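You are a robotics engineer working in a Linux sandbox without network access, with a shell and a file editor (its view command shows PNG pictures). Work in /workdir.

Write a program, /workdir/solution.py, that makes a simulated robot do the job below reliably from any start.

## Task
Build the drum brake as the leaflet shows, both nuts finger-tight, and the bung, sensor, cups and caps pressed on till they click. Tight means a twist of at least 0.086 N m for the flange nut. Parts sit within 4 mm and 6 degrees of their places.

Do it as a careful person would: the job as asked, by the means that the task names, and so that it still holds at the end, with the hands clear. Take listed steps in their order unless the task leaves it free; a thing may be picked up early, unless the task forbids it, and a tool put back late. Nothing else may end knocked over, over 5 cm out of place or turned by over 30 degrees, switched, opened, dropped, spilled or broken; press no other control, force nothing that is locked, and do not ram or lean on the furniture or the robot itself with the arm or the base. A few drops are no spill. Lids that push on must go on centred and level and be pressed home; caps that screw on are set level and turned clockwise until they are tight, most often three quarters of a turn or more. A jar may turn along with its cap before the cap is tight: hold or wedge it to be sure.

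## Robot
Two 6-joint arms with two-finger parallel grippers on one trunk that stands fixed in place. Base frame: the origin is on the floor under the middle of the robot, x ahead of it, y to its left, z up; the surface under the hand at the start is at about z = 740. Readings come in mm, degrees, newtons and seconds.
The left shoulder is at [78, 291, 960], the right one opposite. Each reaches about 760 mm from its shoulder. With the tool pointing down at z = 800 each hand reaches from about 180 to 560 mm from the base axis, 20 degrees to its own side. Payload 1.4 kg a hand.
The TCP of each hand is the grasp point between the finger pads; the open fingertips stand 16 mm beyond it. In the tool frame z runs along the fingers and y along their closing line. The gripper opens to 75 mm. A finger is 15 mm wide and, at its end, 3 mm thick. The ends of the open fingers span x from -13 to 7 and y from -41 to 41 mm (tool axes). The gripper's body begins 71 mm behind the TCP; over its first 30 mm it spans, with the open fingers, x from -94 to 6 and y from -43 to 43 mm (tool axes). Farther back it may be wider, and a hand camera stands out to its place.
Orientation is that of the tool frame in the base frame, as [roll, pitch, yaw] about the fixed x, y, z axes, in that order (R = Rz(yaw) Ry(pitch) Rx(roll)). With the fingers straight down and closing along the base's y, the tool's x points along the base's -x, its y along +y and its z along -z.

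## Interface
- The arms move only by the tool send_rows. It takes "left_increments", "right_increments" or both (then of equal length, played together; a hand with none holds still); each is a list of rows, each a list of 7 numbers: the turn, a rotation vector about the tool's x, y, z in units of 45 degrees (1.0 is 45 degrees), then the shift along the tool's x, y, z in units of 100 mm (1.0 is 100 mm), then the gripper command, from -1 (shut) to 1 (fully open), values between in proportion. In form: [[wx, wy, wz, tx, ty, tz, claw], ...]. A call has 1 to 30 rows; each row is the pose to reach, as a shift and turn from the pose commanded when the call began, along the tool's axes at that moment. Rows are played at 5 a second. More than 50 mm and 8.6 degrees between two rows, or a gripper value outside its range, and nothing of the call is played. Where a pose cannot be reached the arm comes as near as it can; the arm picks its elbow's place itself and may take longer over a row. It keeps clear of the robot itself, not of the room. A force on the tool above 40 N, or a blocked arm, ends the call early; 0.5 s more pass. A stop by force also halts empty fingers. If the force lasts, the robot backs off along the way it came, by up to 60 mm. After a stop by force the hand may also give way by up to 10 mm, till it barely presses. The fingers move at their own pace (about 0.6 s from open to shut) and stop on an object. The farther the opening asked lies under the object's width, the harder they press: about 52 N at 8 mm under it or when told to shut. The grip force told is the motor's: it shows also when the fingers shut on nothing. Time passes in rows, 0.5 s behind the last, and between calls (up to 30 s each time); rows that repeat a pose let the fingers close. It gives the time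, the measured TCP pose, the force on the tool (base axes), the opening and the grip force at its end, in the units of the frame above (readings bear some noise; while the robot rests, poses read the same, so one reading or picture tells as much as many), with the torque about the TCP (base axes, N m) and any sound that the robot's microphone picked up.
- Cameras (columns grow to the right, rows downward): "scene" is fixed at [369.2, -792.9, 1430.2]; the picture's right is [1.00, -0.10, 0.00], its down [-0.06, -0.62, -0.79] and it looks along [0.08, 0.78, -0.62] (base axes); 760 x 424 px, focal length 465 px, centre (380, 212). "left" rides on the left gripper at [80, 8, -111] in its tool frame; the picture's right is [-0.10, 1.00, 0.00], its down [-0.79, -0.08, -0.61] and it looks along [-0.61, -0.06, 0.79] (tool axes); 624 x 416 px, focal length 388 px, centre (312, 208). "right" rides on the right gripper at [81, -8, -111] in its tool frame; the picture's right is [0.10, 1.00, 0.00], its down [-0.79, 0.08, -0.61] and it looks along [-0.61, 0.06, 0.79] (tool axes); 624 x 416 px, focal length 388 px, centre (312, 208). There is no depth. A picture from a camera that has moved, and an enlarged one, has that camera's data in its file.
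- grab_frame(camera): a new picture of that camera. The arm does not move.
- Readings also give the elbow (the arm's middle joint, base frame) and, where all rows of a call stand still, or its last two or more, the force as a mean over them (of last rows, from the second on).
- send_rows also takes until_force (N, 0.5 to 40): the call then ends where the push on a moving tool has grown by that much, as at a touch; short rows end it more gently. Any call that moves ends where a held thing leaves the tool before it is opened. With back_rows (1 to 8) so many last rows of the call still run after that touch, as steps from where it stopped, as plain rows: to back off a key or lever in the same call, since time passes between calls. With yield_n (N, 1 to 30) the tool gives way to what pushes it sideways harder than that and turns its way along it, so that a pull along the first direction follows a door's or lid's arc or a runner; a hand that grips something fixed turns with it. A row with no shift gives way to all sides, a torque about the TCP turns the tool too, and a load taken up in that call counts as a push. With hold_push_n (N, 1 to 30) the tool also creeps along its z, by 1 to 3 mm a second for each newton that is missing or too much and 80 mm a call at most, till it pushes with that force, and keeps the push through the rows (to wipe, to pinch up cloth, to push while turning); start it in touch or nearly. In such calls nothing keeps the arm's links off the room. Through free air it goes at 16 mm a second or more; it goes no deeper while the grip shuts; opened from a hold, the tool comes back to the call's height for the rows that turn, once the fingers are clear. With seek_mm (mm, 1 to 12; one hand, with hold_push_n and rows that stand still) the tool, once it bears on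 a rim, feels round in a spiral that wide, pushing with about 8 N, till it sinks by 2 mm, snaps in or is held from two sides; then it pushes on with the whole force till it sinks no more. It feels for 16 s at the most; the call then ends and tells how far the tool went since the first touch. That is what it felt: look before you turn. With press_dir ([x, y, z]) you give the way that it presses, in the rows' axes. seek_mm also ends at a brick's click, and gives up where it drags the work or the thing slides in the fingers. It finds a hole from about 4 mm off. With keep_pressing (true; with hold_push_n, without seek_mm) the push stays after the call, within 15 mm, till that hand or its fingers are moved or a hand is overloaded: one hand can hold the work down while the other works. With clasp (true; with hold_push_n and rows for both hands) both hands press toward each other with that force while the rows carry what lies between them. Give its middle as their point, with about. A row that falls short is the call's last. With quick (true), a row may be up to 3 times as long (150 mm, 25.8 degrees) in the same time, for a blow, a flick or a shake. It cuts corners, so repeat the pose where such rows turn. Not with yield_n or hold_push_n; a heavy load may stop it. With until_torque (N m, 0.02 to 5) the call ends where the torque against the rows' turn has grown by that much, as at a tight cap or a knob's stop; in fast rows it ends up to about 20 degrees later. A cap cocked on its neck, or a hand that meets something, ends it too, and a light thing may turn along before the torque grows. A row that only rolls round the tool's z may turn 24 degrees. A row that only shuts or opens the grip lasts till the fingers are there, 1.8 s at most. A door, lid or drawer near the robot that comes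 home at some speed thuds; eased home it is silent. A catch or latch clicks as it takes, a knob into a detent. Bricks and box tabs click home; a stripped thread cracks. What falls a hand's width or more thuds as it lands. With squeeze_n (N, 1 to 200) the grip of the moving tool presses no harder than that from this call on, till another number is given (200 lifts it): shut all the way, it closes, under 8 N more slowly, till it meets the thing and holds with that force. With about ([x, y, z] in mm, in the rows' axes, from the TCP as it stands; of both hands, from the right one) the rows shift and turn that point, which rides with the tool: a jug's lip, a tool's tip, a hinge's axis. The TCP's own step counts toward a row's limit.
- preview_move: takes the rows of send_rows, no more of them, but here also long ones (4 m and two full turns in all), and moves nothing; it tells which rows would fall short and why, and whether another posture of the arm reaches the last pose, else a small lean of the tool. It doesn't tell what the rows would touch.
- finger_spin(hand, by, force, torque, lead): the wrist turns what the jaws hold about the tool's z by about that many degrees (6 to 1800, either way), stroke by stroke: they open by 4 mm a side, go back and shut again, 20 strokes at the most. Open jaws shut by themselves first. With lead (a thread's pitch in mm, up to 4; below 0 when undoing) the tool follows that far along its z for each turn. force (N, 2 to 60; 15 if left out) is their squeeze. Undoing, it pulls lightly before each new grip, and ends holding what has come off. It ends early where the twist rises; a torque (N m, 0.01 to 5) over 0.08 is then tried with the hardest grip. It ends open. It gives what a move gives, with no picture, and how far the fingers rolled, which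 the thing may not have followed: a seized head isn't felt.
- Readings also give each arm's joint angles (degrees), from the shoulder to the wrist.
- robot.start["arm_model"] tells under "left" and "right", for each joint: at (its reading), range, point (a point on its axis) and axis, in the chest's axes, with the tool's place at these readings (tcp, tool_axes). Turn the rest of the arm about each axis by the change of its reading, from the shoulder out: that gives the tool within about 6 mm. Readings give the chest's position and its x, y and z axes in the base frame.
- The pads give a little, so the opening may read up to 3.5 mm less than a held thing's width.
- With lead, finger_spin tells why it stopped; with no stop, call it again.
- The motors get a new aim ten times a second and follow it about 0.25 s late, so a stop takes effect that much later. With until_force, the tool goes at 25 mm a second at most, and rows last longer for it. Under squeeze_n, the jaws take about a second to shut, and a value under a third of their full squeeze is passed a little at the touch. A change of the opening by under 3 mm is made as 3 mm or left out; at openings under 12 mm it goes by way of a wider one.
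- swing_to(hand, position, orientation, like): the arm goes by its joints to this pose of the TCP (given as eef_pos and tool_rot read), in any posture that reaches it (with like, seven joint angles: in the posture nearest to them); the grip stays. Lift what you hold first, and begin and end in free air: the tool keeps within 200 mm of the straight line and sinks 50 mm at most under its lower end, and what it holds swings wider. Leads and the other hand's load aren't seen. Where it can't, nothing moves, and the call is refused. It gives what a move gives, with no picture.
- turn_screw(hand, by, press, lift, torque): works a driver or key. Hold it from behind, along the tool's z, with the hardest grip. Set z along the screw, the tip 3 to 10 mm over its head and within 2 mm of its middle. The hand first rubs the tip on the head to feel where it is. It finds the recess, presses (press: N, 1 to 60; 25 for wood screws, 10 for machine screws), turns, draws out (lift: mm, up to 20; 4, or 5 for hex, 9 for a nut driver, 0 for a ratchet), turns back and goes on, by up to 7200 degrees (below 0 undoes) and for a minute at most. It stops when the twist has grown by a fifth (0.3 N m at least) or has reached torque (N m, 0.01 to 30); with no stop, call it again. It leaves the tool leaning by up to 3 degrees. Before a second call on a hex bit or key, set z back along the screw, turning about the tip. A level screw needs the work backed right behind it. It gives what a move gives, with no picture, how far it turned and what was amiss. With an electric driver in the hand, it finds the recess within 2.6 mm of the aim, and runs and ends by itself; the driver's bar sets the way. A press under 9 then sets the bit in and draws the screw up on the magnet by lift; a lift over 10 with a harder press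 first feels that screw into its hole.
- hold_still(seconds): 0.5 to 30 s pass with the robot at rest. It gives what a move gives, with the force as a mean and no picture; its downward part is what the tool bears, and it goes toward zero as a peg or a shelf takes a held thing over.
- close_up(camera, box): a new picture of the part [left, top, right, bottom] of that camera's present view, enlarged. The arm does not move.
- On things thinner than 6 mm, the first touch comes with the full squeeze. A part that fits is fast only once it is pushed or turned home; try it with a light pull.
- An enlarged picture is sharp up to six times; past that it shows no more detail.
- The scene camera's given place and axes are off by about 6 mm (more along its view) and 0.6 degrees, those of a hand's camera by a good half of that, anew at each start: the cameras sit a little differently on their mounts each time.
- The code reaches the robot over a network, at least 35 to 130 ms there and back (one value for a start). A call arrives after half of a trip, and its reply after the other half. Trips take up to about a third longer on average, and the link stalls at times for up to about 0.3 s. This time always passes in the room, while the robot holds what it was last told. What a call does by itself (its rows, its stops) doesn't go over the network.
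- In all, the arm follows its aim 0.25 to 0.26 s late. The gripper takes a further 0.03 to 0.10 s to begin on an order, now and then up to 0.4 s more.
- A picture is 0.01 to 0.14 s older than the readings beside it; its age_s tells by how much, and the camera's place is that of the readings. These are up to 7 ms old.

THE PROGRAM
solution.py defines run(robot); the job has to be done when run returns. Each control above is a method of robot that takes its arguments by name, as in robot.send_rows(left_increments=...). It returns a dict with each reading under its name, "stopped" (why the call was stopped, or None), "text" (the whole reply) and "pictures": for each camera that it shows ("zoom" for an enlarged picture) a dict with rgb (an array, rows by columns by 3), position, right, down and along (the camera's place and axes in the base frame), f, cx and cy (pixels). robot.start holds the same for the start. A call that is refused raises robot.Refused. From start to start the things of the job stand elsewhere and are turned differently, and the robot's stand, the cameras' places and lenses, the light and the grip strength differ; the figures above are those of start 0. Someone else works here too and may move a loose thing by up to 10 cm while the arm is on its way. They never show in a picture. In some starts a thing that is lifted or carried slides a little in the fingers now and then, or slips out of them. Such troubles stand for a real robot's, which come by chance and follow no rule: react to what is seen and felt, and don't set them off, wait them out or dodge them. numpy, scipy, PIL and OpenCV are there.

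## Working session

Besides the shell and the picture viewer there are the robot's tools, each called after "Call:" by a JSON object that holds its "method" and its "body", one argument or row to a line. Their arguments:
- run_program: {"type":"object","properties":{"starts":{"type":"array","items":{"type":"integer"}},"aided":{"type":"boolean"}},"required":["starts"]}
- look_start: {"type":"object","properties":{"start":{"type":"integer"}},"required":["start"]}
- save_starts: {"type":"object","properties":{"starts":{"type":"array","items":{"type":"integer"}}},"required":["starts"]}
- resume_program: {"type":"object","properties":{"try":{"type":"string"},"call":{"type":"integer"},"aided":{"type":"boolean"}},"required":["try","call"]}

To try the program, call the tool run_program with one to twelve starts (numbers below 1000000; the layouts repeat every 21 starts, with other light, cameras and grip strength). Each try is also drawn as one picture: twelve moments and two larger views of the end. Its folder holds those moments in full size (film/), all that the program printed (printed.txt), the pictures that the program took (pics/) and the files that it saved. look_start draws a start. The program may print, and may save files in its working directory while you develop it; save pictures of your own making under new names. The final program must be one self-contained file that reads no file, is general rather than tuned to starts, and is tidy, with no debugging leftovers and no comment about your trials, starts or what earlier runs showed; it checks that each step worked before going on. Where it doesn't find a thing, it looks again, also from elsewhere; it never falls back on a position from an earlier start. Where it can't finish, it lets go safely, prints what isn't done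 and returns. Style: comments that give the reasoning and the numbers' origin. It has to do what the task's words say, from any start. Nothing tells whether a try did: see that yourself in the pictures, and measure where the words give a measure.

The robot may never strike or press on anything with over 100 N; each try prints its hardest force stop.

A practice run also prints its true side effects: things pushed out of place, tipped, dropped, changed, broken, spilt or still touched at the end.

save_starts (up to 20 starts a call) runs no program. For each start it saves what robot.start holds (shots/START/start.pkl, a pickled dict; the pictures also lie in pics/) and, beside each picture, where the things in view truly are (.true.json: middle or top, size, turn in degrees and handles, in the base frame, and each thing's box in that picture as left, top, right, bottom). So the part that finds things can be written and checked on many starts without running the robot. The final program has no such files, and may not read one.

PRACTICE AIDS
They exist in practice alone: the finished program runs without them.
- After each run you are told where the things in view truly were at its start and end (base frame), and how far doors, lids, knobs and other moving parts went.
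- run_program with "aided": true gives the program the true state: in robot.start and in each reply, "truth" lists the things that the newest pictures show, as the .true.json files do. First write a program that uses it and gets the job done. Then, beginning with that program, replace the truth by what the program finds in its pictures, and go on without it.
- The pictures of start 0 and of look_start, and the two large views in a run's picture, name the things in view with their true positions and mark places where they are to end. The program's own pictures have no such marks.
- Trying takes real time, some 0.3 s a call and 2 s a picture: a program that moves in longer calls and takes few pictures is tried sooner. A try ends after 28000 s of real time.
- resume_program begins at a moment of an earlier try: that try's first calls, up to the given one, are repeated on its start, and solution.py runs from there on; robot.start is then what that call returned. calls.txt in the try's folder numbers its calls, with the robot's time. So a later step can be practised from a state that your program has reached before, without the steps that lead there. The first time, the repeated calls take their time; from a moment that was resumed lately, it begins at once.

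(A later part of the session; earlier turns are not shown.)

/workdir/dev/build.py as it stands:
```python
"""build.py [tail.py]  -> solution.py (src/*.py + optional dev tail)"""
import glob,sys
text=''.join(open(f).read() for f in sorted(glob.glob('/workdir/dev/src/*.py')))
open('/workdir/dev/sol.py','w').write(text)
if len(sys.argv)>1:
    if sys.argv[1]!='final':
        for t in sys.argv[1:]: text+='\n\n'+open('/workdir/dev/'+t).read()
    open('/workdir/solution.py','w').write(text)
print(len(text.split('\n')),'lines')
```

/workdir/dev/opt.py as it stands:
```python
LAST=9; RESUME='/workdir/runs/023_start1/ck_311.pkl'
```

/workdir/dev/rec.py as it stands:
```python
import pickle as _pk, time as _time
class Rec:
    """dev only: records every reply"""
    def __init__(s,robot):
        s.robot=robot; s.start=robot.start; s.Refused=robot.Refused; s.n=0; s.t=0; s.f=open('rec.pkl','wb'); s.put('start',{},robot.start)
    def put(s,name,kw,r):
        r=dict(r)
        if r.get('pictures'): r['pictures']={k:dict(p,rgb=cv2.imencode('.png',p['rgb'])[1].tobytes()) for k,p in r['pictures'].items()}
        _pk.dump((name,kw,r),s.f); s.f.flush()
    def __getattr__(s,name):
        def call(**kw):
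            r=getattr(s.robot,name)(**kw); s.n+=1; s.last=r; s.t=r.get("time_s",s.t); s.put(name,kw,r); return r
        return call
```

```bash
cd /workdir/dev; cat src/70_job.py; cat dv.py; cat mk.sh
```

```text
# ---------------------------------------------------------------- the job

SLID = (2, 2, 2, 4, 4, 4)   # how far a part may slide in the fingers, or shift as it is let go
PITCH = 1.25                # of the M8 studs
LAST_ROLL = -108.0          # where a stroke on a nut ends, just short of the wrist's limit


def spin_pose(arm, nut, tilt, roll):
    """The tool's pose on a nut at this place, with the fingertips well above its flange."""
    x, y, _ = nut[:3, 3] - AXES[arm.side]
    return (shift(*nut[:3, 3] + 9 * UP) @ turn(z=np.degrees(np.arctan2(y, x))) @ turn(y=-tilt) @ turn(z=roll)
            @ turn(y=180) @ shift(z=-14))


def wish(kind):
    return kind, 0, "tray" if kind.in_tray else "table"


class Job:
    def __init__(self, robot):
        self.robot, self.scene = robot, Scene(robot)
        self.arm = self.scene.arms[1]

    def use(self, arm):
        """Only one arm works at a time."""
        if arm is not self.arm:
            self.scene.park(self.arm)
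        self.arm = arm

    def survey(self):
        scene, sightings = self.scene, []
        counts = {kind: len(kind.seats) or 1 for kind in STEPS + [TRAY]}
        for arm, side in zip(scene.arms, (1, -1)):
            self.use(arm)
            # The plate from three sides tells the arm's errors.
            for distance, tilt, sideways, roll in ((330, 0, 0, 0), (270, -10, 0, 50), (270, 15, 15, -40)):
                middle = scene.plate.pose[:3, 3] if scene.plate else np.array([520, 20, FLOOR])
                arm.travel(scene.viewpoint(arm, middle, distance, tilt, side * sideways, side * roll, 0.17))
                picture = arm.picture()
                if not scene.plate:
                    scene.find_plate(arm, picture)
                if scene.plate:
                    scene.measure(arm, picture, scene.plate)
            for x, y in ((380, 40), (345, 250), (430, 250), (515, 250), (600, 250)):
                arm.travel(scene.viewpoint(arm, np.array([x, 20 + side * y, TABLE]), 290))
                picture = arm.picture()
                scene.measure(arm, picture, scene.plate)
                sure = [one.kind for one in choose(sightings, counts) if one.score > 0.68]
                kinds = [kind for kind in counts if sure.count(kind) < counts[kind]]
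                sightings += scene.search(arm, picture, [wish(kind) for kind in kinds if kind not in (NUT, CUP)]
                                          + [(SENSOR, 90, "table")] * (SENSOR in kinds))
                faint = [wish(kind) for kind in kinds if kind in (NUT, GREEN, CUP)]
                for box in ([0, 0, 330, 220], [294, 0, 624, 220]) if faint else ():
                    sightings += scene.search(arm, arm.picture(box), faint)
        for one in choose(sightings, counts):
            scene.add(one.kind, one.place, 4, 4, 0.3, 0.2, 0.2, 3)

    def carriers(self, kind, seat):
        """The seated parts whose pins it goes onto, each with its pin's place in the plate's frame."""
        return [(thing, np.array([x, y, seat[2] + kind.travel])) for carrier, x, y in kind.pegs
                for thing in self.scene.things if thing.kind is carrier and norm(np.subtract((x, y), seat[:2])) < kind.size]

    def seat_of(self, kind, seat):
        """Where a part belongs: as in the leaflet, but following the pins that it goes onto."""
        plate, pose = self.scene.plate.pose, shift(*seat)
        pins = [(pin, apply(inv(plate) @ thing.pose, pin - thing.seat)) for thing, pin in self.carriers(kind, seat)]
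        if pins:
            drawn, found = (np.array(points) * (1, 1, 0) for points in zip(*pins))
            yaw = np.degrees(np.angle(complex(*(found[-1] - found[0])[:2]) * complex(*(drawn[-1] - drawn[0])[:2]).conjugate()))
            pose = shift(*found.mean(0)) @ turn(z=yaw) @ shift(*-drawn.mean(0)) @ pose
        return plate @ pose

    def pick(self, thing, plan):
        scene, arm, grasp = self.scene, plan.arm, plan.grasp

        def goal(lift, out=1):
            return shift(*plan.way_in * out + lift * UP) @ thing.pose @ plan.first @ grasp.tool

        self.use(arm)
        arm.set_width(grasp.opening)
        above = thing.corners[:, 2].max() + 6 - apply(goal(0), FINGER_SIDE)[:, 2].min()
        arm.travel(goal(above + 30))
        if scene.look(arm, [thing], thing.corners) < 0.5:
            return False
        arm.glide(goal(above))
        scene.look(arm, [thing], thing.corners)
        arm.settle(goal(above), 3, 4)
        blocked = arm.glide(arm.steady(goal(0.5), 1), 5, until_force=TOUCH)
        if plan.way_in.any() and not blocked:
            blocked = arm.glide(arm.steady(goal(0.5, 0), 1), 5, until_force=TOUCH)
        if not blocked:
            arm.settle(goal(0, 0), 2, 0.9)
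            arm.open_to(0)
        if blocked or not -4.5 < arm.width - grasp.grip.width < 2:
            arm.open_to(grasp.opening)
            arm.glide(goal(3), 10)
            arm.glide(goal(above), 10)
            return False
        # The fingers have pushed it into line; along them it is where it was seen.
        point = grasp.grip.point
        held = apply(inv(arm.tool) @ thing.pose @ plan.first, point) * (1, 0, 1)
        thing.restart(shift(*held - apply(inv(grasp.tool), point)) @ inv(grasp.tool), 1, 0.3, 1, 0.7, 1, 0.7)
        thing.holder, arm.load = arm, thing
        start = arm.tool
        if plan.way_out.any():
            arm.glide(shift(*plan.way_out + 2 * UP) @ start, 10)
        arm.glide(shift(*plan.way_out + 40 * UP) @ start, 20)
        return scene.look(arm, [thing], thing.corners, SLID) > 0.45

    def release(self, thing, plan, fall):
        arm, place = plan.arm, thing.place
        self.scene.belief.tie(thing.rows, thing.slope(), spread(0.5, 0.5, 0.7, 1, 1, 0.5))
        thing.pose, thing.holder, arm.load = shift(z=-fall) @ place, None, None
        arm.open_to(plan.grasp.opening)
        arm.glide(shift(z=45) @ arm.tool, 15)
        thing.pose = thing.pose @ inv(plan.last)
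        thing.belief.tie(thing.rows, thing.belief.widen(thing.rows, carry(plan.last)), np.zeros((6, 6)))

    def push_home(self, thing):
        """Presses on a part's top with the shut fingers."""
        scene, arm = self.scene, self.arm
        rot = shift(*-arm.tool[:3, 3]) @ arm.tool
        tip = min(apply(rot, FINGER_SIDE), key=lambda point: point[2])

        def goal(lift):
            return shift(*apply(thing.pose, (0, 0, 2 * thing.kind.middle[2])) - tip + lift * UP) @ rot

        arm.open_to(18 if thing.kind is CUP else 0)   # a cup's rim is pressed on both sides of the pin
        arm.glide(goal(8))
        scene.look(arm, [scene.plate, thing], thing.corners)
        arm.glide(goal(-2), 3)
        clicked = arm.press()
        arm.glide(goal(30), 15)
        return clicked

    def screw_home(self, thing, seat):
        """Spins a nut that stands on its stud down, stroke by stroke, till it is tight."""
        scene, stud, trim = self.scene, self.seat_of(NUT, seat), np.zeros(3)

        def height():
            return (thing.pose - self.seat_of(NUT, seat))[2, 3]

        def goal(roll, lift=0.0):
            return spin_pose(arm, shift(z=max(height(), 0) + lift) @ self.seat_of(NUT, seat), tilt, roll)

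        def way(first, last, step):
            rolls = np.linspace(first, last, int(np.ceil(abs(last - first) / step)) + 1)[1:]
            return [shift(*trim) @ pose_of(arm.side, arm.stance_for(goal(roll))) for roll in (*rolls, last)]

        # Strokes by a multiple of 60 degrees meet the flats again. The wrist stands 44 mm beside the tool's axis, so
        # that long ones take more reach. The pads put up with a lean of a few degrees.
        tilt, span, arm = next((tilt, span, arm) for tilt in range(12) for span in (180, 120, 60) for arm in scene.arms
                               if (tilt <= 2 or span == 60) and all(arm.strain(spin_pose(arm, stud, tilt, LAST_ROLL + roll)) < np.inf
                                                                    for roll in range(0, span + 1, 15)))
        first = LAST_ROLL + span
        self.use(arm)
        arm.set_width(23)
        arm.travel(goal(first, 20))
        scene.look(arm, [scene.plate, thing], thing.corners)
        arm.glide(goal(first), 5, until_force=TOUCH)
        trim += (arm.command - arm.reading)[:3, 3]
        tight, turned = False, 0
        while not tight and turned < 10 * 360:   # it takes six turns
            trim += np.clip(0.5 * (goal(first) - arm.tool)[:3, 3], -1.5, 1.5)
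            arm.set_width(0)
            arm.send([arm.command], squeeze_n=20)
            near = height() < 0.8 + PITCH * span / 360
            if arm.send(way(first, LAST_ROLL + 8 * near, 7 if near else 15), quick=not near, until_torque=0.13) and height() < 1.5:
                # The twist must grow once more, slowly, by well over what the task asks for.
                arm.send([arm.command], squeeze_n=50)
                roll = stance_of(arm.side, arm.tool @ inv(arm.bend))[5]
                tight = "torque" in (arm.send(way(roll, LAST_ROLL, 2), until_torque=0.13) or "")
            arm.open_to(23)
            roll = stance_of(arm.side, arm.tool @ inv(arm.bend))[5]
            thing.pose = shift(z=-min(PITCH * (first - roll) / 360, max(height(), 0))) @ thing.pose @ turn(z=roll - first)
            thing.doubt(0.05, 0.05, 0.2, 0.05, 0.05, 10)
            if not tight:
                arm.send(way(roll, first, 15), quick=True)
            turned += span
            if near or turned % 360 == 0:
                scene.look(arm, [scene.plate, thing], thing.corners)
        arm.glide(shift(z=30) @ arm.tool, 10, squeeze_n=200)
        return tight and height() < 1

    def put(self, thing, plan, seat):
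        scene, arm, kind = self.scene, plan.arm, thing.kind
        carriers = list(dict.fromkeys(thing for thing, _ in self.carriers(kind, seat)))

        def goal(lift):
            tool = shift(z=lift) @ self.seat_of(kind, seat) @ plan.last @ inv(thing.pose)
            return arm.steady(tool, np.degrees(0.4 / kind.size), thing.pose[:3, 3])

        def look():
            """Measures where the part is from its seat: its height, and how far it is off sideways."""
            points = np.r_[thing.corners, apply(self.seat_of(kind, seat) @ plan.last, kind.shape.corners)]
            scene.look(arm, [scene.plate, *carriers, thing], points, SLID)
            off = (thing.place - self.seat_of(kind, seat))[:3, 3]
            return off[2], norm(off[:2])

        arm.travel(goal(kind.travel + 16))
        arm.sounds = ""
        scene.look(arm, [scene.plate, *carriers, thing], None, SLID)
        for attempt in range(6):
            arm.glide(goal(kind.travel + 4), 8)
            look()
            arm.wriggle(goal(kind.travel - 5), 1 + 0.3 * attempt, 9)
            height, off = look()
            if height < kind.travel - 2 or kind.clicks and off < 0.9:
                break
            arm.glide(goal(kind.travel + 14), 8)
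        if not kind.clicks or height > 6:
            arm.glide(goal(kind.drop + 2), 6, until_force=12)
            arm.wriggle(goal(kind.drop - 2), 0.8, 6, 0.5, thing.middle)
            look()
        clicked = kind.clicks and arm.press(28)
        arm.ease()
        height, off = look()
        self.release(thing, plan, 0 if kind is NUT else height)
        if kind is NUT and not self.screw_home(thing, seat):
            return False
        if kind.clicks and not clicked:
            clicked = self.push_home(thing)
        scene.look(arm, [scene.plate, thing], thing.corners, SLID)
        thing.seat = seat
        return clicked or not kind.clicks

    def fit_part(self, kind, seat):
        for thing in [thing for thing in self.scene.things if thing.kind is kind and not thing.seat]:
            plan = plan_move(self.scene, thing, thing.pose, shift(z=kind.drop) @ self.seat_of(kind, seat))
            if plan and self.pick(thing, plan):
                return self.put(thing, plan, seat)
        return False
# ---- dev tail: logging, overlays, checkpoints
import os as _os, io as _io, sys as _sys
np.set_printoptions(suppress=True,precision=1,linewidth=220,floatmode='fixed')
_log=open('log.txt','w')
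def L(*a): print(*a,file=_log,flush=True)
_KINDS={k.name:k for k in STEPS+[TRAY,PLATE,DISH]}
class _P(_pk.Pickler):
    def persistent_id(s,o):
        if isinstance(o,Kind): return 'K'+o.name
        if isinstance(o,Rec): return 'R'
        if isinstance(o,type) and globals().get(o.__name__) is o and o.__module__==__name__: return 'C'+o.__name__
class _U(_pk.Unpickler):
    def persistent_load(s,i): return _G['robot'] if i=='R' else globals()[i[1:]] if i[0]=='C' else _KINDS[i[1:]]
_G={}
def ckpt(job,step):
    for a in job.scene.arms: a.lens.layers={}
    with open('ck_%03d.pkl'%_G['robot'].n,'wb') as f: _P(f).dump((job,step))
    L('#### ckpt call',_G['robot'].n,'step',step,'t',_G['robot'].t,'cpu %.0f'%_time.process_time())
def _wrap(cls,name,after=None,before=None):
    f=getattr(cls,name)
    def g(s,*a,**k):
        b=before(s,*a,**k) if before else None
        r=f(s,*a,**k)
        if after: after(s,r,b,*a,**k)
        return r
    setattr(cls,name,g)
def _meas(s,q,b,arm,pic,thing,*a,**k):
    d=to_twist(inv(b[0])@inv(arm.camera)@thing.place); d[:3]=thing.place[:3,:3]@d[:3]
    L('    see',thing.kind.name[:10],'q%.2f'%q,*(('moved',d) if np.abs(d).max()>.7 else ()))
    if not hasattr(pic,'img'): pic.img=(255*(pic.rgb/255.)**.7).astype(np.uint8); pic.num=_G['robot'].n
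    if q:
        for x,y in np.round(Edges(pic,thing.kind.shape,inv(arm.camera)@thing.place,b[1],350).pixels).astype(int): pic.img[y,x]=(0,255,255) if thing.kind is PLATE else (255,0,255)
    cv2.imwrite('o_%04d.jpg'%pic.num,pic.img[...,::-1],[1,92])
_wrap(Scene,'measure',_meas,lambda s,arm,pic,thing,*a,**k:(inv(arm.camera)@thing.place,s.around(arm,thing.middle,thing.kind.size,thing)))
def _sent(s,r,b,control,aim=None,**k):
    t=_G['robot'].last['text']
    extra=[l for l in t.split('\n') if not l.startswith(('left_','right_','left joints','right joints','chest','time_s','truth','stop')) and l.strip()]
    k={x:y for x,y in k.items() if x!='press_dir' and 'incre' not in x}
    _G['last']='f%s w%.1f'%(s.force,s.width)+(' STOP '+str(r)[:110] if r else '')+(' '+str(k) if k else '')+(' TEXT '+' | '.join(extra)[:400] if extra else '')
    if not _G.get('in'): L(_G['robot'].n,' send',s.side[0],s.tool[:3,3],'r%.0f tz%.2f'%(s.joints[5],_G['robot'].last[s.side+'_ft_torque'][2]),_G['last'])
_wrap(Arm,'act',_sent)
def _in(s,*a,**k): _G['in']=1; return s.tool
def _went(name):
    def after(s,r,b,goal,*a,**k):
        _G['in']=0; L(_G['robot'].n,'',name,s.side[0],'by',goal[:3,3]-b[:3,3],'miss',s.tool[:3,3]-goal[:3,3],'%.1f'%norm(to_twist(inv(goal)@s.tool)[3:]),_G['last'])
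    return after
for _n in ('glide','travel','wriggle'): _wrap(Arm,_n,_went(_n),_in)
def _looked(s,r,b,arm,things,*a,**k):
    j=_G.get('job'); t=things[-1]
    if j and _G.get('seat') and t.kind is _G['seat'][0] and s.plate in things:
        p=inv(j.seat_of(*_G['seat']))@t.place
        p=min((p@x for x in t.kind.turns(1)),key=lambda p:abs(heading(p))); L('      OFF',to_twist(p))
_wrap(Scene,'look',_looked)
_pm=plan_move
def plan_move(scene,thing,first,last,*a,**k):
    p=_pm(scene,thing,first,last,*a,**k)
    L('plan',thing.kind.name,first[:3,3],'%.0f'%heading(first),'NONE' if not p else '%s cost %.1f lean %.0f w%.0f in %.0f out %.0f'%(p.arm.side,p.cost,180-lean(p.grasp.tool),p.grasp.grip.width,norm(p.way_in),norm(p.way_out)),'' if not p else (stance_of(p.arm.side,first@p.first@p.grasp.tool)[3:],stance_of(p.arm.side,last@p.last@p.grasp.tool)[3:]))
    return p
def status(job):
    for t in job.scene.things:
        if t.seat: L('  seated',t.kind.name,to_twist(inv(job.scene.plate.pose@shift(*t.seat))@t.pose))
def run(robot):
    robot=_G['robot']=Rec(robot)
    if RESUME:
        job,first=_U(open(RESUME,'rb')).load(); robot.n=int(RESUME.split('_')[-1][:-4]); job.robot=robot
    else:
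        job,first=Job(robot),0; job.survey()
        for t in job.scene.things: L(t.kind.name,t.middle,'%.0f %.0f'%(heading(t.pose),lean(t.pose)))
    _G['job']=job
    for a in job.scene.arms: a.sounds=''
    todo=[(k,s) for k in STEPS for s in k.seats]
    for i in range(first,LAST):
        ckpt(job,i); L('=====',i,todo[i][0].name); _G['seat']=todo[i]
        try: ok=job.fit_part(*todo[i])
        except Exception:
            import traceback; L(traceback.format_exc()); print(traceback.format_exc()[-600:]); break
        t=[t for t in job.scene.things if t.seat==todo[i][1] and t.kind is todo[i][0]]
        L('=====',ok,[to_twist(inv(job.scene.plate.pose@shift(*x.seat))@x.pose) for x in t])
        if not ok: print('failed',i,todo[i][0].name); break
    else: ckpt(job,LAST)
#!/bin/bash
# mk.sh LAST [RESUME_FILE]
cd /workdir/dev; echo "LAST=$1; RESUME='$2'" > opt.py; python3 build.py rec.py opt.py dv.py $3; python3 -m pyflakes ../solution.py 2>/dev/null | head
```

```bash
cd /workdir/dev; cat src/10_geo.py src/20_parts.py
```

```text
"""Builds the drum brake of the leaflet with two soft arms and their hand cameras.

The arms' readings are off by millimetres and degrees, while the parts fit their pins within a millimetre. So every
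part is known by its shape, and its pose is measured by fitting the shape's edges to the hand cameras' pictures. One
Kalman filter holds the parts' poses together with the arms' errors. Each part is then picked with a grasp that is
planned for both ends of its way, steered over its seat by eye, lowered, pressed or screwed home, and checked.

Lengths are in mm, angles in degrees, forces in N. Poses are 4 x 4 matrices.
"""
from dataclasses import dataclass, field
from functools import cached_property, lru_cache
from itertools import product

import cv2
import numpy as np
from scipy.linalg import block_diag
from scipy.spatial import ConvexHull, Delaunay
from scipy.spatial.transform import Rotation

# ---------------------------------------------------------------- poses

UP = np.array([0.0, 0.0, 1.0])


def turn(x=0.0, y=0.0, z=0.0):
    """The pose that turns by a rotation vector."""
    pose = np.eye(4)
    pose[:3, :3] = cv2.Rodrigues(np.radians([x, y, z], dtype=float))[0]
    return pose


def shift(x=0.0, y=0.0, z=0.0):
    pose = np.eye(4)
    pose[:3, 3] = x, y, z
    return pose


def inv(pose):
    back = np.eye(4)
    back[:3, :3] = pose[:3, :3].T
    back[:3, 3] = -pose[:3, :3].T @ pose[:3, 3]
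    return back


def from_twist(twist):
    """A small motion, given as three shifts and a rotation vector, as a pose."""
    return shift(*twist[:3]) @ turn(*twist[3:])


def from_twists(twists):
    poses = np.tile(np.eye(4), (len(twists), 1, 1))
    poses[:, :3, :3] = Rotation.from_rotvec(twists[:, 3:], degrees=True).as_matrix()
    poses[:, :3, 3] = twists[:, :3]
    return poses


def to_twist(pose):
    return np.r_[pose[:3, 3], Rotation.from_matrix(pose[:3, :3]).as_rotvec(degrees=True)]


def carry(pose):
    """The 6 x 6 matrix that takes a twist from a pose's own frame into the frame that the pose is given in."""
    rot, out = pose[:3, :3], np.zeros((6, 6))
    out[:3, :3] = out[3:, 3:] = rot
    out[:3, 3:] = np.cross(pose[:3, 3], rot, axisb=0, axisc=0) * np.pi / 180
    return out


def apply(pose, points):
    return np.asarray(points, float) @ pose[:3, :3].T + pose[:3, 3]


def norm(vectors):
    return np.sqrt(np.square(vectors).sum(-1))


def unit(vectors):
    return vectors / (norm(vectors)[..., None] + 1e-12)


def heading(pose):
    return np.degrees(np.arctan2(pose[1, 0], pose[0, 0]))


def lean(pose):
    """The angle between a pose's z axis and that of the frame it is given in."""
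    return np.degrees(np.arccos(np.clip(pose[2, 2], -1, 1)))


def wrap(angle, period=360.0):
    return (angle + period / 2) % period - period / 2


def spread(*sigmas):
    return np.diag(np.square(np.array(sigmas, float)))


# ---------------------------------------------------------------- shapes

# Median colours in the hand cameras' pictures, scaled to this colour of the table. Bare metal mirrors whatever is
# around it, so it may be of any brightness.
COLOURS = dict(table=(190, 185, 160), dark=(50, 50, 49), post=(24, 24, 22), light=(128, 122, 98), grey=(111, 110, 107),
               web=(130, 132, 128), brown=(75, 64, 47), black=(34, 33, 30), finger=(45, 44, 38), purple=(84, 61, 96),
               yellow=(182, 154, 40), teal=(60, 122, 117), green=(46, 77, 45), red=(124, 47, 39), blue=(45, 69, 113),
               tray=(59, 91, 130), orange=(192, 120, 51), brass=(150, 125, 50), metal=(150, 148, 135))
TOLERANCES = dict(table=0.045, metal=0.11)   # of the hue, where it doesn't go with the colour's strength
PAINTS = list(COLOURS)
PALETTE = np.array(list(COLOURS.values()), float)


class Shape:
    """Triangles, which hide things, and line pieces, which may show as edges.

    A line has the normals of the two faces beside it if it shows only as an outline, and zeros if it is a crease."""

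    def __init__(self, triangles, paints, lines, normals):
        self.triangles, self.paints, self.lines, self.normals = triangles, paints, lines, normals

    def __add__(self, other):
        return Shape(*(np.concatenate([getattr(self, name), getattr(other, name)])
                       for name in ("triangles", "paints", "lines", "normals")))

    def __radd__(self, zero):
        return self

    def at(self, pose):
        return Shape(apply(pose, self.triangles), self.paints, apply(pose, self.lines), self.normals @ pose[:3, :3].T)

    def mirrored(self):
        flip = np.array([1.0, -1.0, 1.0])
        return Shape((self.triangles * flip)[:, ::-1], self.paints, self.lines * flip, self.normals * flip)

    def plain(self):
        """The same solid without edges to look for."""
        return Shape(self.triangles, self.paints, self.lines[:0], self.normals[:0])

    @cached_property
    def corners(self):
        points = self.triangles.reshape(-1, 3)
        return points[ConvexHull(points).vertices]

    @cached_property
    def cloud(self):
        """Points all over the surface, about 2 mm apart."""
        steps = np.ceil(norm(self.triangles - np.roll(self.triangles, 1, 1)).max(1) / 2).astype(int)
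        points = []
        for count in np.unique(steps[steps > 0]):
            shares = np.array([(i, j, count - i - j) for i in range(count + 1) for j in range(count + 1 - i)]) / count
            points.append((shares @ self.triangles[steps == count]).reshape(-1, 3))
        points = np.concatenate(points)
        return points[np.unique(np.round(points / 2) @ (1e6, 1e3, 1), return_index=True)[1]]


def loft(rings, paint, creases=None):
    """The skin over a stack of closed rings of points, anticlockwise seen from above and listed upwards.

    There is one paint, or one for each band between two rings; creases names the rings that show as edges."""
    rings = np.asarray(rings, float)
    ahead = np.roll(rings, -1, 1)
    a, b, c, d = rings[:-1], ahead[:-1], ahead[1:], rings[1:]
    normal = unit(np.cross(c - a, d - b))
    beside = np.stack([normal, np.roll(normal, 1, 1)], 2)
    beside[(beside[:, :, 0] * beside[:, :, 1]).sum(-1) < np.cos(np.radians(32))] = 0
    around = np.stack([rings, ahead], 2)[slice(None) if creases is None else list(creases)].reshape(-1, 2, 3)
    names = np.broadcast_to([PAINTS.index(name) for name in paint.split()], len(a))
    return Shape(np.stack([np.stack([a, b, c], 2), np.stack([a, c, d], 2)], 2).reshape(-1, 3, 3),
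                 np.repeat(names, 2 * rings.shape[1]),
                 np.concatenate([around, np.stack([a, d], 2).reshape(-1, 2, 3)]),
                 np.concatenate([np.zeros_like(around), beside.reshape(-1, 2, 3)]))


def arc(radius, first=0.0, last=345.0, count=24, x=0.0, y=0.0):
    angles = np.radians(np.linspace(first, last, count))
    return np.c_[x + radius * np.cos(angles), y + radius * np.sin(angles)]


def level(outline, z):
    return np.c_[outline, np.full(len(outline), z)]


def lathe(profile, paint, x=0.0, y=0.0, count=24, creases=None):
    """A turned piece. The profile of (radius, height) runs up the outside and down the inside."""
    return loft([level(arc(r, 0, 360 - 360 / count, count, x, y), z) for r, z in profile], paint, creases)


def slab(outline, low, high, paint, holes=(), depths=None):
    """A flat piece with an anticlockwise outline and round holes (x, y, radius), whose depths may have another paint."""
    outline = np.asarray(outline, float)
    bores = [arc(r, x=x, y=y) for x, y, r in holes]
    walls = loft([level(outline, low), level(outline, high)], paint)
    for hole in holes:
        walls += (lathe([(hole[2], high), (hole[2], low), (0, low)], depths, *hole[:2], creases=(0,)) if depths
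                  else lathe([(hole[2], high), (hole[2], low)], paint, *hole[:2]))
    # Points along the long sides keep the triangles of the faces inside the outline.
    sides = [np.linspace(a, b, int(norm(b - a) / 10) + 1, endpoint=False)
             for a, b in zip(outline, np.roll(outline, -1, 0))]
    points = np.concatenate(sides + bores)
    faces = points[Delaunay(points).simplices]
    faces = faces[[cv2.pointPolygonTest(outline.astype(np.float32), tuple(middle), False) > 0
                   and all(norm(middle - (x, y)) > r for x, y, r in holes) for middle in faces.mean(1)]]
    faces = np.concatenate([np.insert(faces, 2, high, 2), np.insert(faces[:, ::-1], 2, low, 2)])
    return walls + Shape(faces, np.full(len(faces), PAINTS.index(paint)), walls.lines[:0], walls.normals[:0])


def oblong(length, width, corner=0.0, x=0.0, y=0.0):
    """The outline of a rectangle, with round corners if wanted."""
    return np.concatenate([arc(corner, 90 * k, 90 * k + 90, 5 if corner else 1,
                               x + sx * (length / 2 - corner), y + sy * (width / 2 - corner))
                           for k, (sx, sy) in enumerate([(1, 1), (-1, 1), (-1, -1), (1, -1)])])


def band(inner, outer, first, last, low, high, paint):
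    """A curved wall between two radii and two angles."""
    section = np.array([(inner, low), (inner, high), (outer, high), (outer, low)], float)
    angles = np.linspace(first, last, 25)
    rings = [apply(turn(z=angle), np.insert(section, 1, 0, 1)) for angle in angles]
    return loft([np.tile(rings[0].mean(0), (4, 1))] + rings + [np.tile(rings[-1].mean(0), (4, 1))], paint, (1, -2))


def pin(x, y, radius, low, high):
    return lathe([(radius, low), (radius, high - 1.1), (radius - 1.1, high), (0, high)], "metal", x, y, 18)


# ---------------------------------------------------------------- the brake's parts
# All sizes were measured in enlarged pictures of the parts, the seats in the leaflet's drawings. The plate's frame
# has its origin in the middle of the plate's floor and its x axis towards the wheel cylinder's socket.

TABLE = 740.0            # the table's height, as the task gives it
FLOOR = TABLE + 28.0     # the plate's floor, on its pedestal
RAILS = TABLE + 13.0     # the top of the rails that flat parts lie on in the tray
ALONG_Y = turn(x=-90)    # lays a turned piece down


def shade(radius):
    """The darkness at the bottom of a deep hole."""
    return lathe([(radius, 0.8), (0, 0.8)], "dark").plain()


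def dish_shape():
    return (lathe([(113, -5.3), (113, 8.2), (110.7, 8.2), (110.7, 0), (0, 0)], "post dark post dark", count=72)
            + lathe([(15.7, 0), (15.7, 4.3), (0, 4.3)], "metal light", count=36))


def plate_shape():
    shape = dish_shape()
    for x, y, outer, inner, top in ((-27, 29, 11, 7.15, 12.2), (-24, -22, 10, 6.2, 6.2)):
        shape += lathe([(outer, 0), (outer, top - 0.5), (outer - 0.5, top), (inner + 1.25, top), (inner, top - 1.25),
                        (inner, 0)], "dark light light light dark", x, y, creases=(1, 4))
    side = pin(-78, 15, 4, 0, 37) + pin(0, 79, 2.5, 0, 41)
    for x, y in ((-77, 34), (-12, 62), (72, 48)):
        side += lathe([(4.8, 0), (4.8, 14), (3.8, 15), (0, 15)], "post post dark", x, y, 18, (0, 2))
    outer, inner = oblong(33, 35, x=72), oblong(26.8, 28.8, x=72)
    socket = loft([level(outer, 0), level(outer, 6), level(inner, 6), level(inner, 0)], "dark light dark", (1, 2))
    pedestal = slab(oblong(84, 254), -28, -22, "grey") + sum(
        lathe([(7, -22), (7, -16), (0, -16)], "metal", x, y, 6) for x in (-31, 31) for y in (-115, 115))
    return shape + side + side.mirrored() + socket + pedestal.plain()


def tray_shape():
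    return slab(oblong(194, 120), 0, 3, "tray") + sum(
        slab(oblong(192, 5, y=y), 3, 13, "tray") for y in (-56.5, -14, 14, 56.5))


def cylinder_shape():
    end = [(0, -38), (4, -38), (5, -37), (5, -33), (9.9, -33), (13.6, -24), (13, -24)]
    body = lathe(end + [(r, -z) for r, z in end[::-1]],
                 "metal metal metal black black black grey black black black metal metal metal",
                 count=32, creases=(1, 4, 5, 8, 9, 12))
    return body.at(shift(z=20.4) @ ALONG_Y) + slab(oblong(26, 28, 1), 0, 10, "grey")


def shoe_shape(third_pin):
    """A shoe as it sits on the plate's left side."""
    inner = [(-68, 25.2), (-62, 34), (-45, 36), (-28, 46), (0, 52), (26, 48), (42, 42), (60, 39.1)]
    return (slab(np.r_[arc(93.5, 25.2, 164.2, 25), inner], 15, 18, "web", [(0, 79, 3.15)])
            + band(93.5, 95.5, 32.2, 147.8, 0, 33, "web") + band(95.5, 100, 35, 145, 1, 32, "brown")
            + pin(48, 60, 3, 18, 30.5) + pin(-57, 44, 3, 18, 29.5) + pin(*third_pin, 3, 18, 26.5))


def nut_shape():
    hexagon = [level(arc(r / np.cos(np.pi / 6), 0, 300, 6), z) for r, z in ((6.4, 1.6), (6.4, 11.4), (6, 11.8), (3.4, 11.8))]
    return (lathe([(0, 0), (8.25, 0), (8.25, 1.6), (6.4, 3)], "metal", creases=(1, 2)) + loft(hexagon, "metal", (1, 2))
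            + lathe([(4.8, 11.8), (4.3, 11.8), (4.3, 0)], "metal", creases=(1,)) + shade(4.3))


def pawl_shape():
    outline = np.r_[arc(7.45, -78, 102, 7, 48, 60), [(29.9, 64.6)], arc(6.1, 60, 215, 6, 16, 66), [(11.6, 58), (7.7, 51.2)],
                    arc(4.4, 180, 360, 7, 12.1, 27.2), [(16.4, 48.5), (19.4, 53.7), (24.6, 50.4), (28.3, 49.6)]]
    return slab(outline, 0, 3, "orange", [(48, 60, 3.5), (16, 66, 3.5)]) + pin(28, 57, 3, 3, 15)


def lever_shape():
    outline = np.r_[arc(7.4, -94, 86, 7, 48, -60), [(30, -50), (-28.6, -47)], arc(7.3, 50, 230, 7, -41, -44),
                    [(-36.5, -59.8), (-32.4, -61.6), (29.3, -64.8)]]
    return (slab(outline, 0, 3, "brass", [(48, -60, 3.5), (-32, -54, 3.5)]) + pin(28, -57, 3, 3, 15)
            + slab(oblong(10, 2.4, 0, -41.3, -41), 3, 13.5, "brass"))


def strut_shape():
    fork = slab([(7, 44.2), (7, 64), (3.9, 64), (3.9, 52.4), (-3.9, 52.4), (-3.9, 64), (-7, 64), (-7, 44.2)], 0, 8, "metal")
    rod = (lathe([(4, -44.2), (4, 44.2)], "metal", creases=())
           + lathe([(4, 24), (9.5, 24), (9.5, 28), (4, 28)], "brass", creases=(1, 2)))
    return rod.at(shift(z=4) @ ALONG_Y) + fork + fork.at(turn(z=180))


def spring_shape(span, coil, paint):
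    """A return spring: a close-wound coil between two flat eyes."""
    end = (lathe([(6.5, 0), (6.5, 2.2), (4.3, 2.2), (4.3, 0)], paint, y=span / 2)
           + slab(oblong(2.2, (span - coil) / 2 - 6, y=(span + coil) / 4 - 3), 0, 2.2, paint).plain())
    body = lathe([(0, -coil / 2), (5.9, -coil / 2), (5.9, coil / 2), (0, coil / 2)], paint, creases=(1, 2))
    return body.at(shift(z=6) @ ALONG_Y) + end + end.mirrored()


@dataclass
class Grip:
    """A way to hold a part, in the part's frame."""
    point: tuple            # midway between the pads
    yaw: float              # 0 closes along y
    width: float
    sink: float             # how far the fingertips reach below the point
    swings: tuple = (0,)    # turns out of the level that the closing line may take, on a round bar
    cost: float = 0.0       # how much less welcome it is than the best grip


@dataclass(eq=False)
class Kind:
    """One sort of part. Its own frame has its origin on the underside, and the plate's axes when it is seated."""
    name: str
    shape: Shape
    paint: str              # the colour to look for
    symmetry: int = 1       # equal poses in one turn; 0 if it is round
    seats: list = field(default_factory=list)
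    travel: float = 0.0     # how far above the seat it first meets its pin or hole
    grips: list = field(default_factory=list)
    clicks: bool = False
    spot: tuple = ()        # where that colour is, if not in the middle
    in_tray: bool = False
    pegs: tuple = ()        # the pins of other parts that it goes onto: their kind, and x and y in the plate's frame
    drop: float = 0.0       # how far above the seat it is let go

    @cached_property
    def middle(self):
        return (self.shape.corners.min(0) + self.shape.corners.max(0)) / 2

    @cached_property
    def size(self):
        return norm(self.shape.corners - self.middle).max()

    def rest(self, tipped, height):
        """Its pose on a level when it is tipped over by this angle."""
        return shift(z=height - apply(turn(y=tipped), self.shape.corners)[:, 2].min()) @ turn(y=tipped)

    def turns(self, step=15):
        """The turns that leave it looking the same."""
        return [turn(z=angle) for angle in np.arange(0, 360, 360 / self.symmetry if self.symmetry else step)]


def in_place(name, shape, paint, origin, **more):
    """A kind whose shape is given in the plate's frame."""
    return Kind(name, shape.at(shift(-origin[0], -origin[1])), paint, 1, [origin], **more)


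def rim_grips(side):
    return [Grip((96.75 * np.cos(np.radians(angle)), side * (96.75 * np.sin(np.radians(angle)) - 70), 27),
                 side * (angle - 90), 6.5, 7, cost=abs(angle - 90) / 15) for angle in range(70, 111, 10)]


def pin_grips(x, y):
    return [Grip((x, y, 10), yaw, 6, 5) for yaw in range(0, 180, 15)]


def bar_grips(z, width, sink, places, swings):
    return [Grip((0, y, z), 90, width, sink, swings, abs(y) / 15) for y in places]


DISH = Kind("plate's round outline", dish_shape(), "dark", 0)
PLATE = Kind("backing plate", plate_shape(), "dark")
TRAY = Kind("tray", tray_shape(), "tray", 2)
SENSOR = Kind("sensor", lathe([(0, 0), (7, 0), (7, 10), (9.5, 10), (9.5, 25), (8.5, 26), (5, 26), (5, 33.5), (4.4, 34.1), (0, 34.1)],
                              "black black purple purple purple purple metal metal metal", creases=(1, 3, 4, 5, 7, 8)),
              "purple", 0, [(-27, 29, 2)], 10, [Grip((0, 0, 21), 0, 19, 6)], clicks=True)
BUNG = Kind("bung", lathe([(0, 0), (6, 0), (6, 5.2), (9, 5.2), (9, 13.4), (7.5, 15.9), (0, 15.9)], "yellow", creases=(3, 4, 5)),
            "yellow", 0, [(-24, -22, 2)], 4.2, [Grip((0, 0, 11), 0, 18, 4)], clicks=True)
BLOCK = Kind("anchor block", slab(oblong(20, 48, 3), 0, 18, "grey", [(0, 15, 4.3), (0, -15, 4.3)], "dark"), "grey", 2,
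             [(-78, 0, 0)], 37, [Grip((0, 0, 12), 90, 20, 7), Grip((0, 0, 12), 0, 48, 7, cost=0.5)])
CYLINDER = Kind("wheel cylinder", cylinder_shape(), "grey", 2, [(72, 0, 0)], 6,
                bar_grips(20.4, 26, 6, (0,), (-24, -12, 0, 12, 24)))
LEADING = in_place("leading shoe", shoe_shape((16, 66)), "brown", (0, 70, 0), travel=26, grips=rim_grips(1),
                   spot=(0, 28, 30))
TRAILING = in_place("trailing shoe", shoe_shape((-32, 54)).mirrored(), "brown", (0, -70, 0), travel=26,
                    grips=rim_grips(-1), spot=(0, -28, 30))
COVER = Kind("cover plate", slab(oblong(22, 68, 6), 0, 3, "brass", [(0, 15, 4.5), (0, -15, 4.5)]), "brass", 2,
             [(-78, 0, 18)], 19, [Grip((0, 0, 1.5), 90, 22, 4), Grip((0, 0, 1.5), 0, 68, 4, cost=1)], in_tray=True, drop=3.5)
NUT = Kind("flange nut", nut_shape(), "metal", 6, [(-78, 15, 21), (-78, -15, 21)], 16, [Grip((0, 0, 8.5), 0, 13, 3.5)],
           drop=6.5)
GREEN = Kind("hold-down spring", lathe([(8.3, 0.8), (8.3, 13.2), (6.6, 13.2), (6.6, 0.8)], "green") + shade(6.6), "green", 0,
             [(0, 79, 18), (0, -79, 18)], 23, [Grip((0, 0, 8), 0, 16.6, 5)], drop=9)
CUP = Kind("spring cup", lathe([(0, 0), (10.6, 0), (10.6, 2.7), (10.6, 9.1), (9.4, 9.1), (9.4, 4), (3.8, 4), (2.8, 3.2), (2.8, 0)],
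                               "metal", count=32, creases=range(2, 9)),
           "metal", 0, [(0, 79, 32), (0, -79, 32)], 9, [Grip((0, 0, 5.5), 0, 21.2, 3.7)], clicks=True)
PAWL = in_place("pawl", pawl_shape(), "orange", (28, 57, 18), travel=12.5, grips=pin_grips(0, 0), in_tray=True,
                pegs=((LEADING, 48, 60), (LEADING, 16, 66)))
LEVER = in_place("handbrake lever", lever_shape(), "brass", (8, -56, 18), travel=12.5, grips=pin_grips(20, -1), in_tray=True,
                 pegs=((TRAILING, 48, -60), (TRAILING, -32, -54)))
STRUT = Kind("strut", strut_shape(), "brass", 1, [(28, 0, 21)], 12, bar_grips(4, 8, 5, (-10, 0), (-24, -12, 0, 12, 24)),
             spot=(0, 26, 6), in_tray=True, pegs=((PAWL, 28, 57), (LEVER, 28, -57)))
RED = Kind("red spring", spring_shape(120, 64, "red"), "red", 2, [(48, 0, 21)], 9.5,
           bar_grips(6, 11.8, 4, (0,), (-12, 0, 12)) + [Grip((0, 0, 7), 0, 64, 4, cost=2)],
           pegs=((LEADING, 48, 60), (TRAILING, 48, -60)))
BLUE = Kind("blue spring", spring_shape(88, 46, "blue"), "blue", 2, [(-57, 0, 18)], 11.5,
            bar_grips(6, 11.8, 4, (0,), (-12, 0, 12)) + [Grip((0, 0, 7), 0, 46, 4, cost=2)],
            pegs=((LEADING, -57, 44), (TRAILING, -57, -44)))
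CAP = Kind("pivot cap", lathe([(0, 0), (7, 0), (7, 9), (6, 10), (0, 10)], "teal", creases=(1, 2, 3)), "teal", 0,
           [(48, 60, 23.2), (48, -60, 23.2)], 7.3, [Grip((0, 0, 6), 0, 14, 3.5)], clicks=True, pegs=RED.pegs)

# The leaflet's order.
STEPS = [SENSOR, BUNG, BLOCK, CYLINDER, LEADING, TRAILING, COVER, NUT, GREEN, CUP, PAWL, LEVER, STRUT, RED, BLUE, CAP]

# ---------------------------------------------------------------- the hand, in the tool's frame

# Sections through a finger, measured in the hand cameras' pictures: z, x of its front and back, and the distance of its
# outer and inner face from the pad's plane.
FINGER = np.array([(-68, 9.7, -94, 21.5, 2.2), (-52, 9.7, -78, 21.5, 2.2), (-28, 6.8, -46.9, 14.9, 2.4),
                   (-10.5, 6.8, -27.9, 7.5, 0.8), (14.5, 6.7, -6.8, 3.05, 0), (16, 6.8, -4.3, 2.75, 0)])
FINGER_RINGS = np.array([[(front, inner, z), (front, outer, z), (back, outer, z), (back, inner, z)]
                         for z, front, back, outer, inner in FINGER])
FINGER_SHAPE = loft(FINGER_RINGS, "finger", (5,))
BODY_SHAPE = slab(oblong(102, 130, x=-43), -90, -57, "finger").plain()


@lru_cache(maxsize=8)
def hand_shape(width):
    finger = FINGER_SHAPE.at(shift(y=width / 2))
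    return finger + finger.mirrored() + BODY_SHAPE
```

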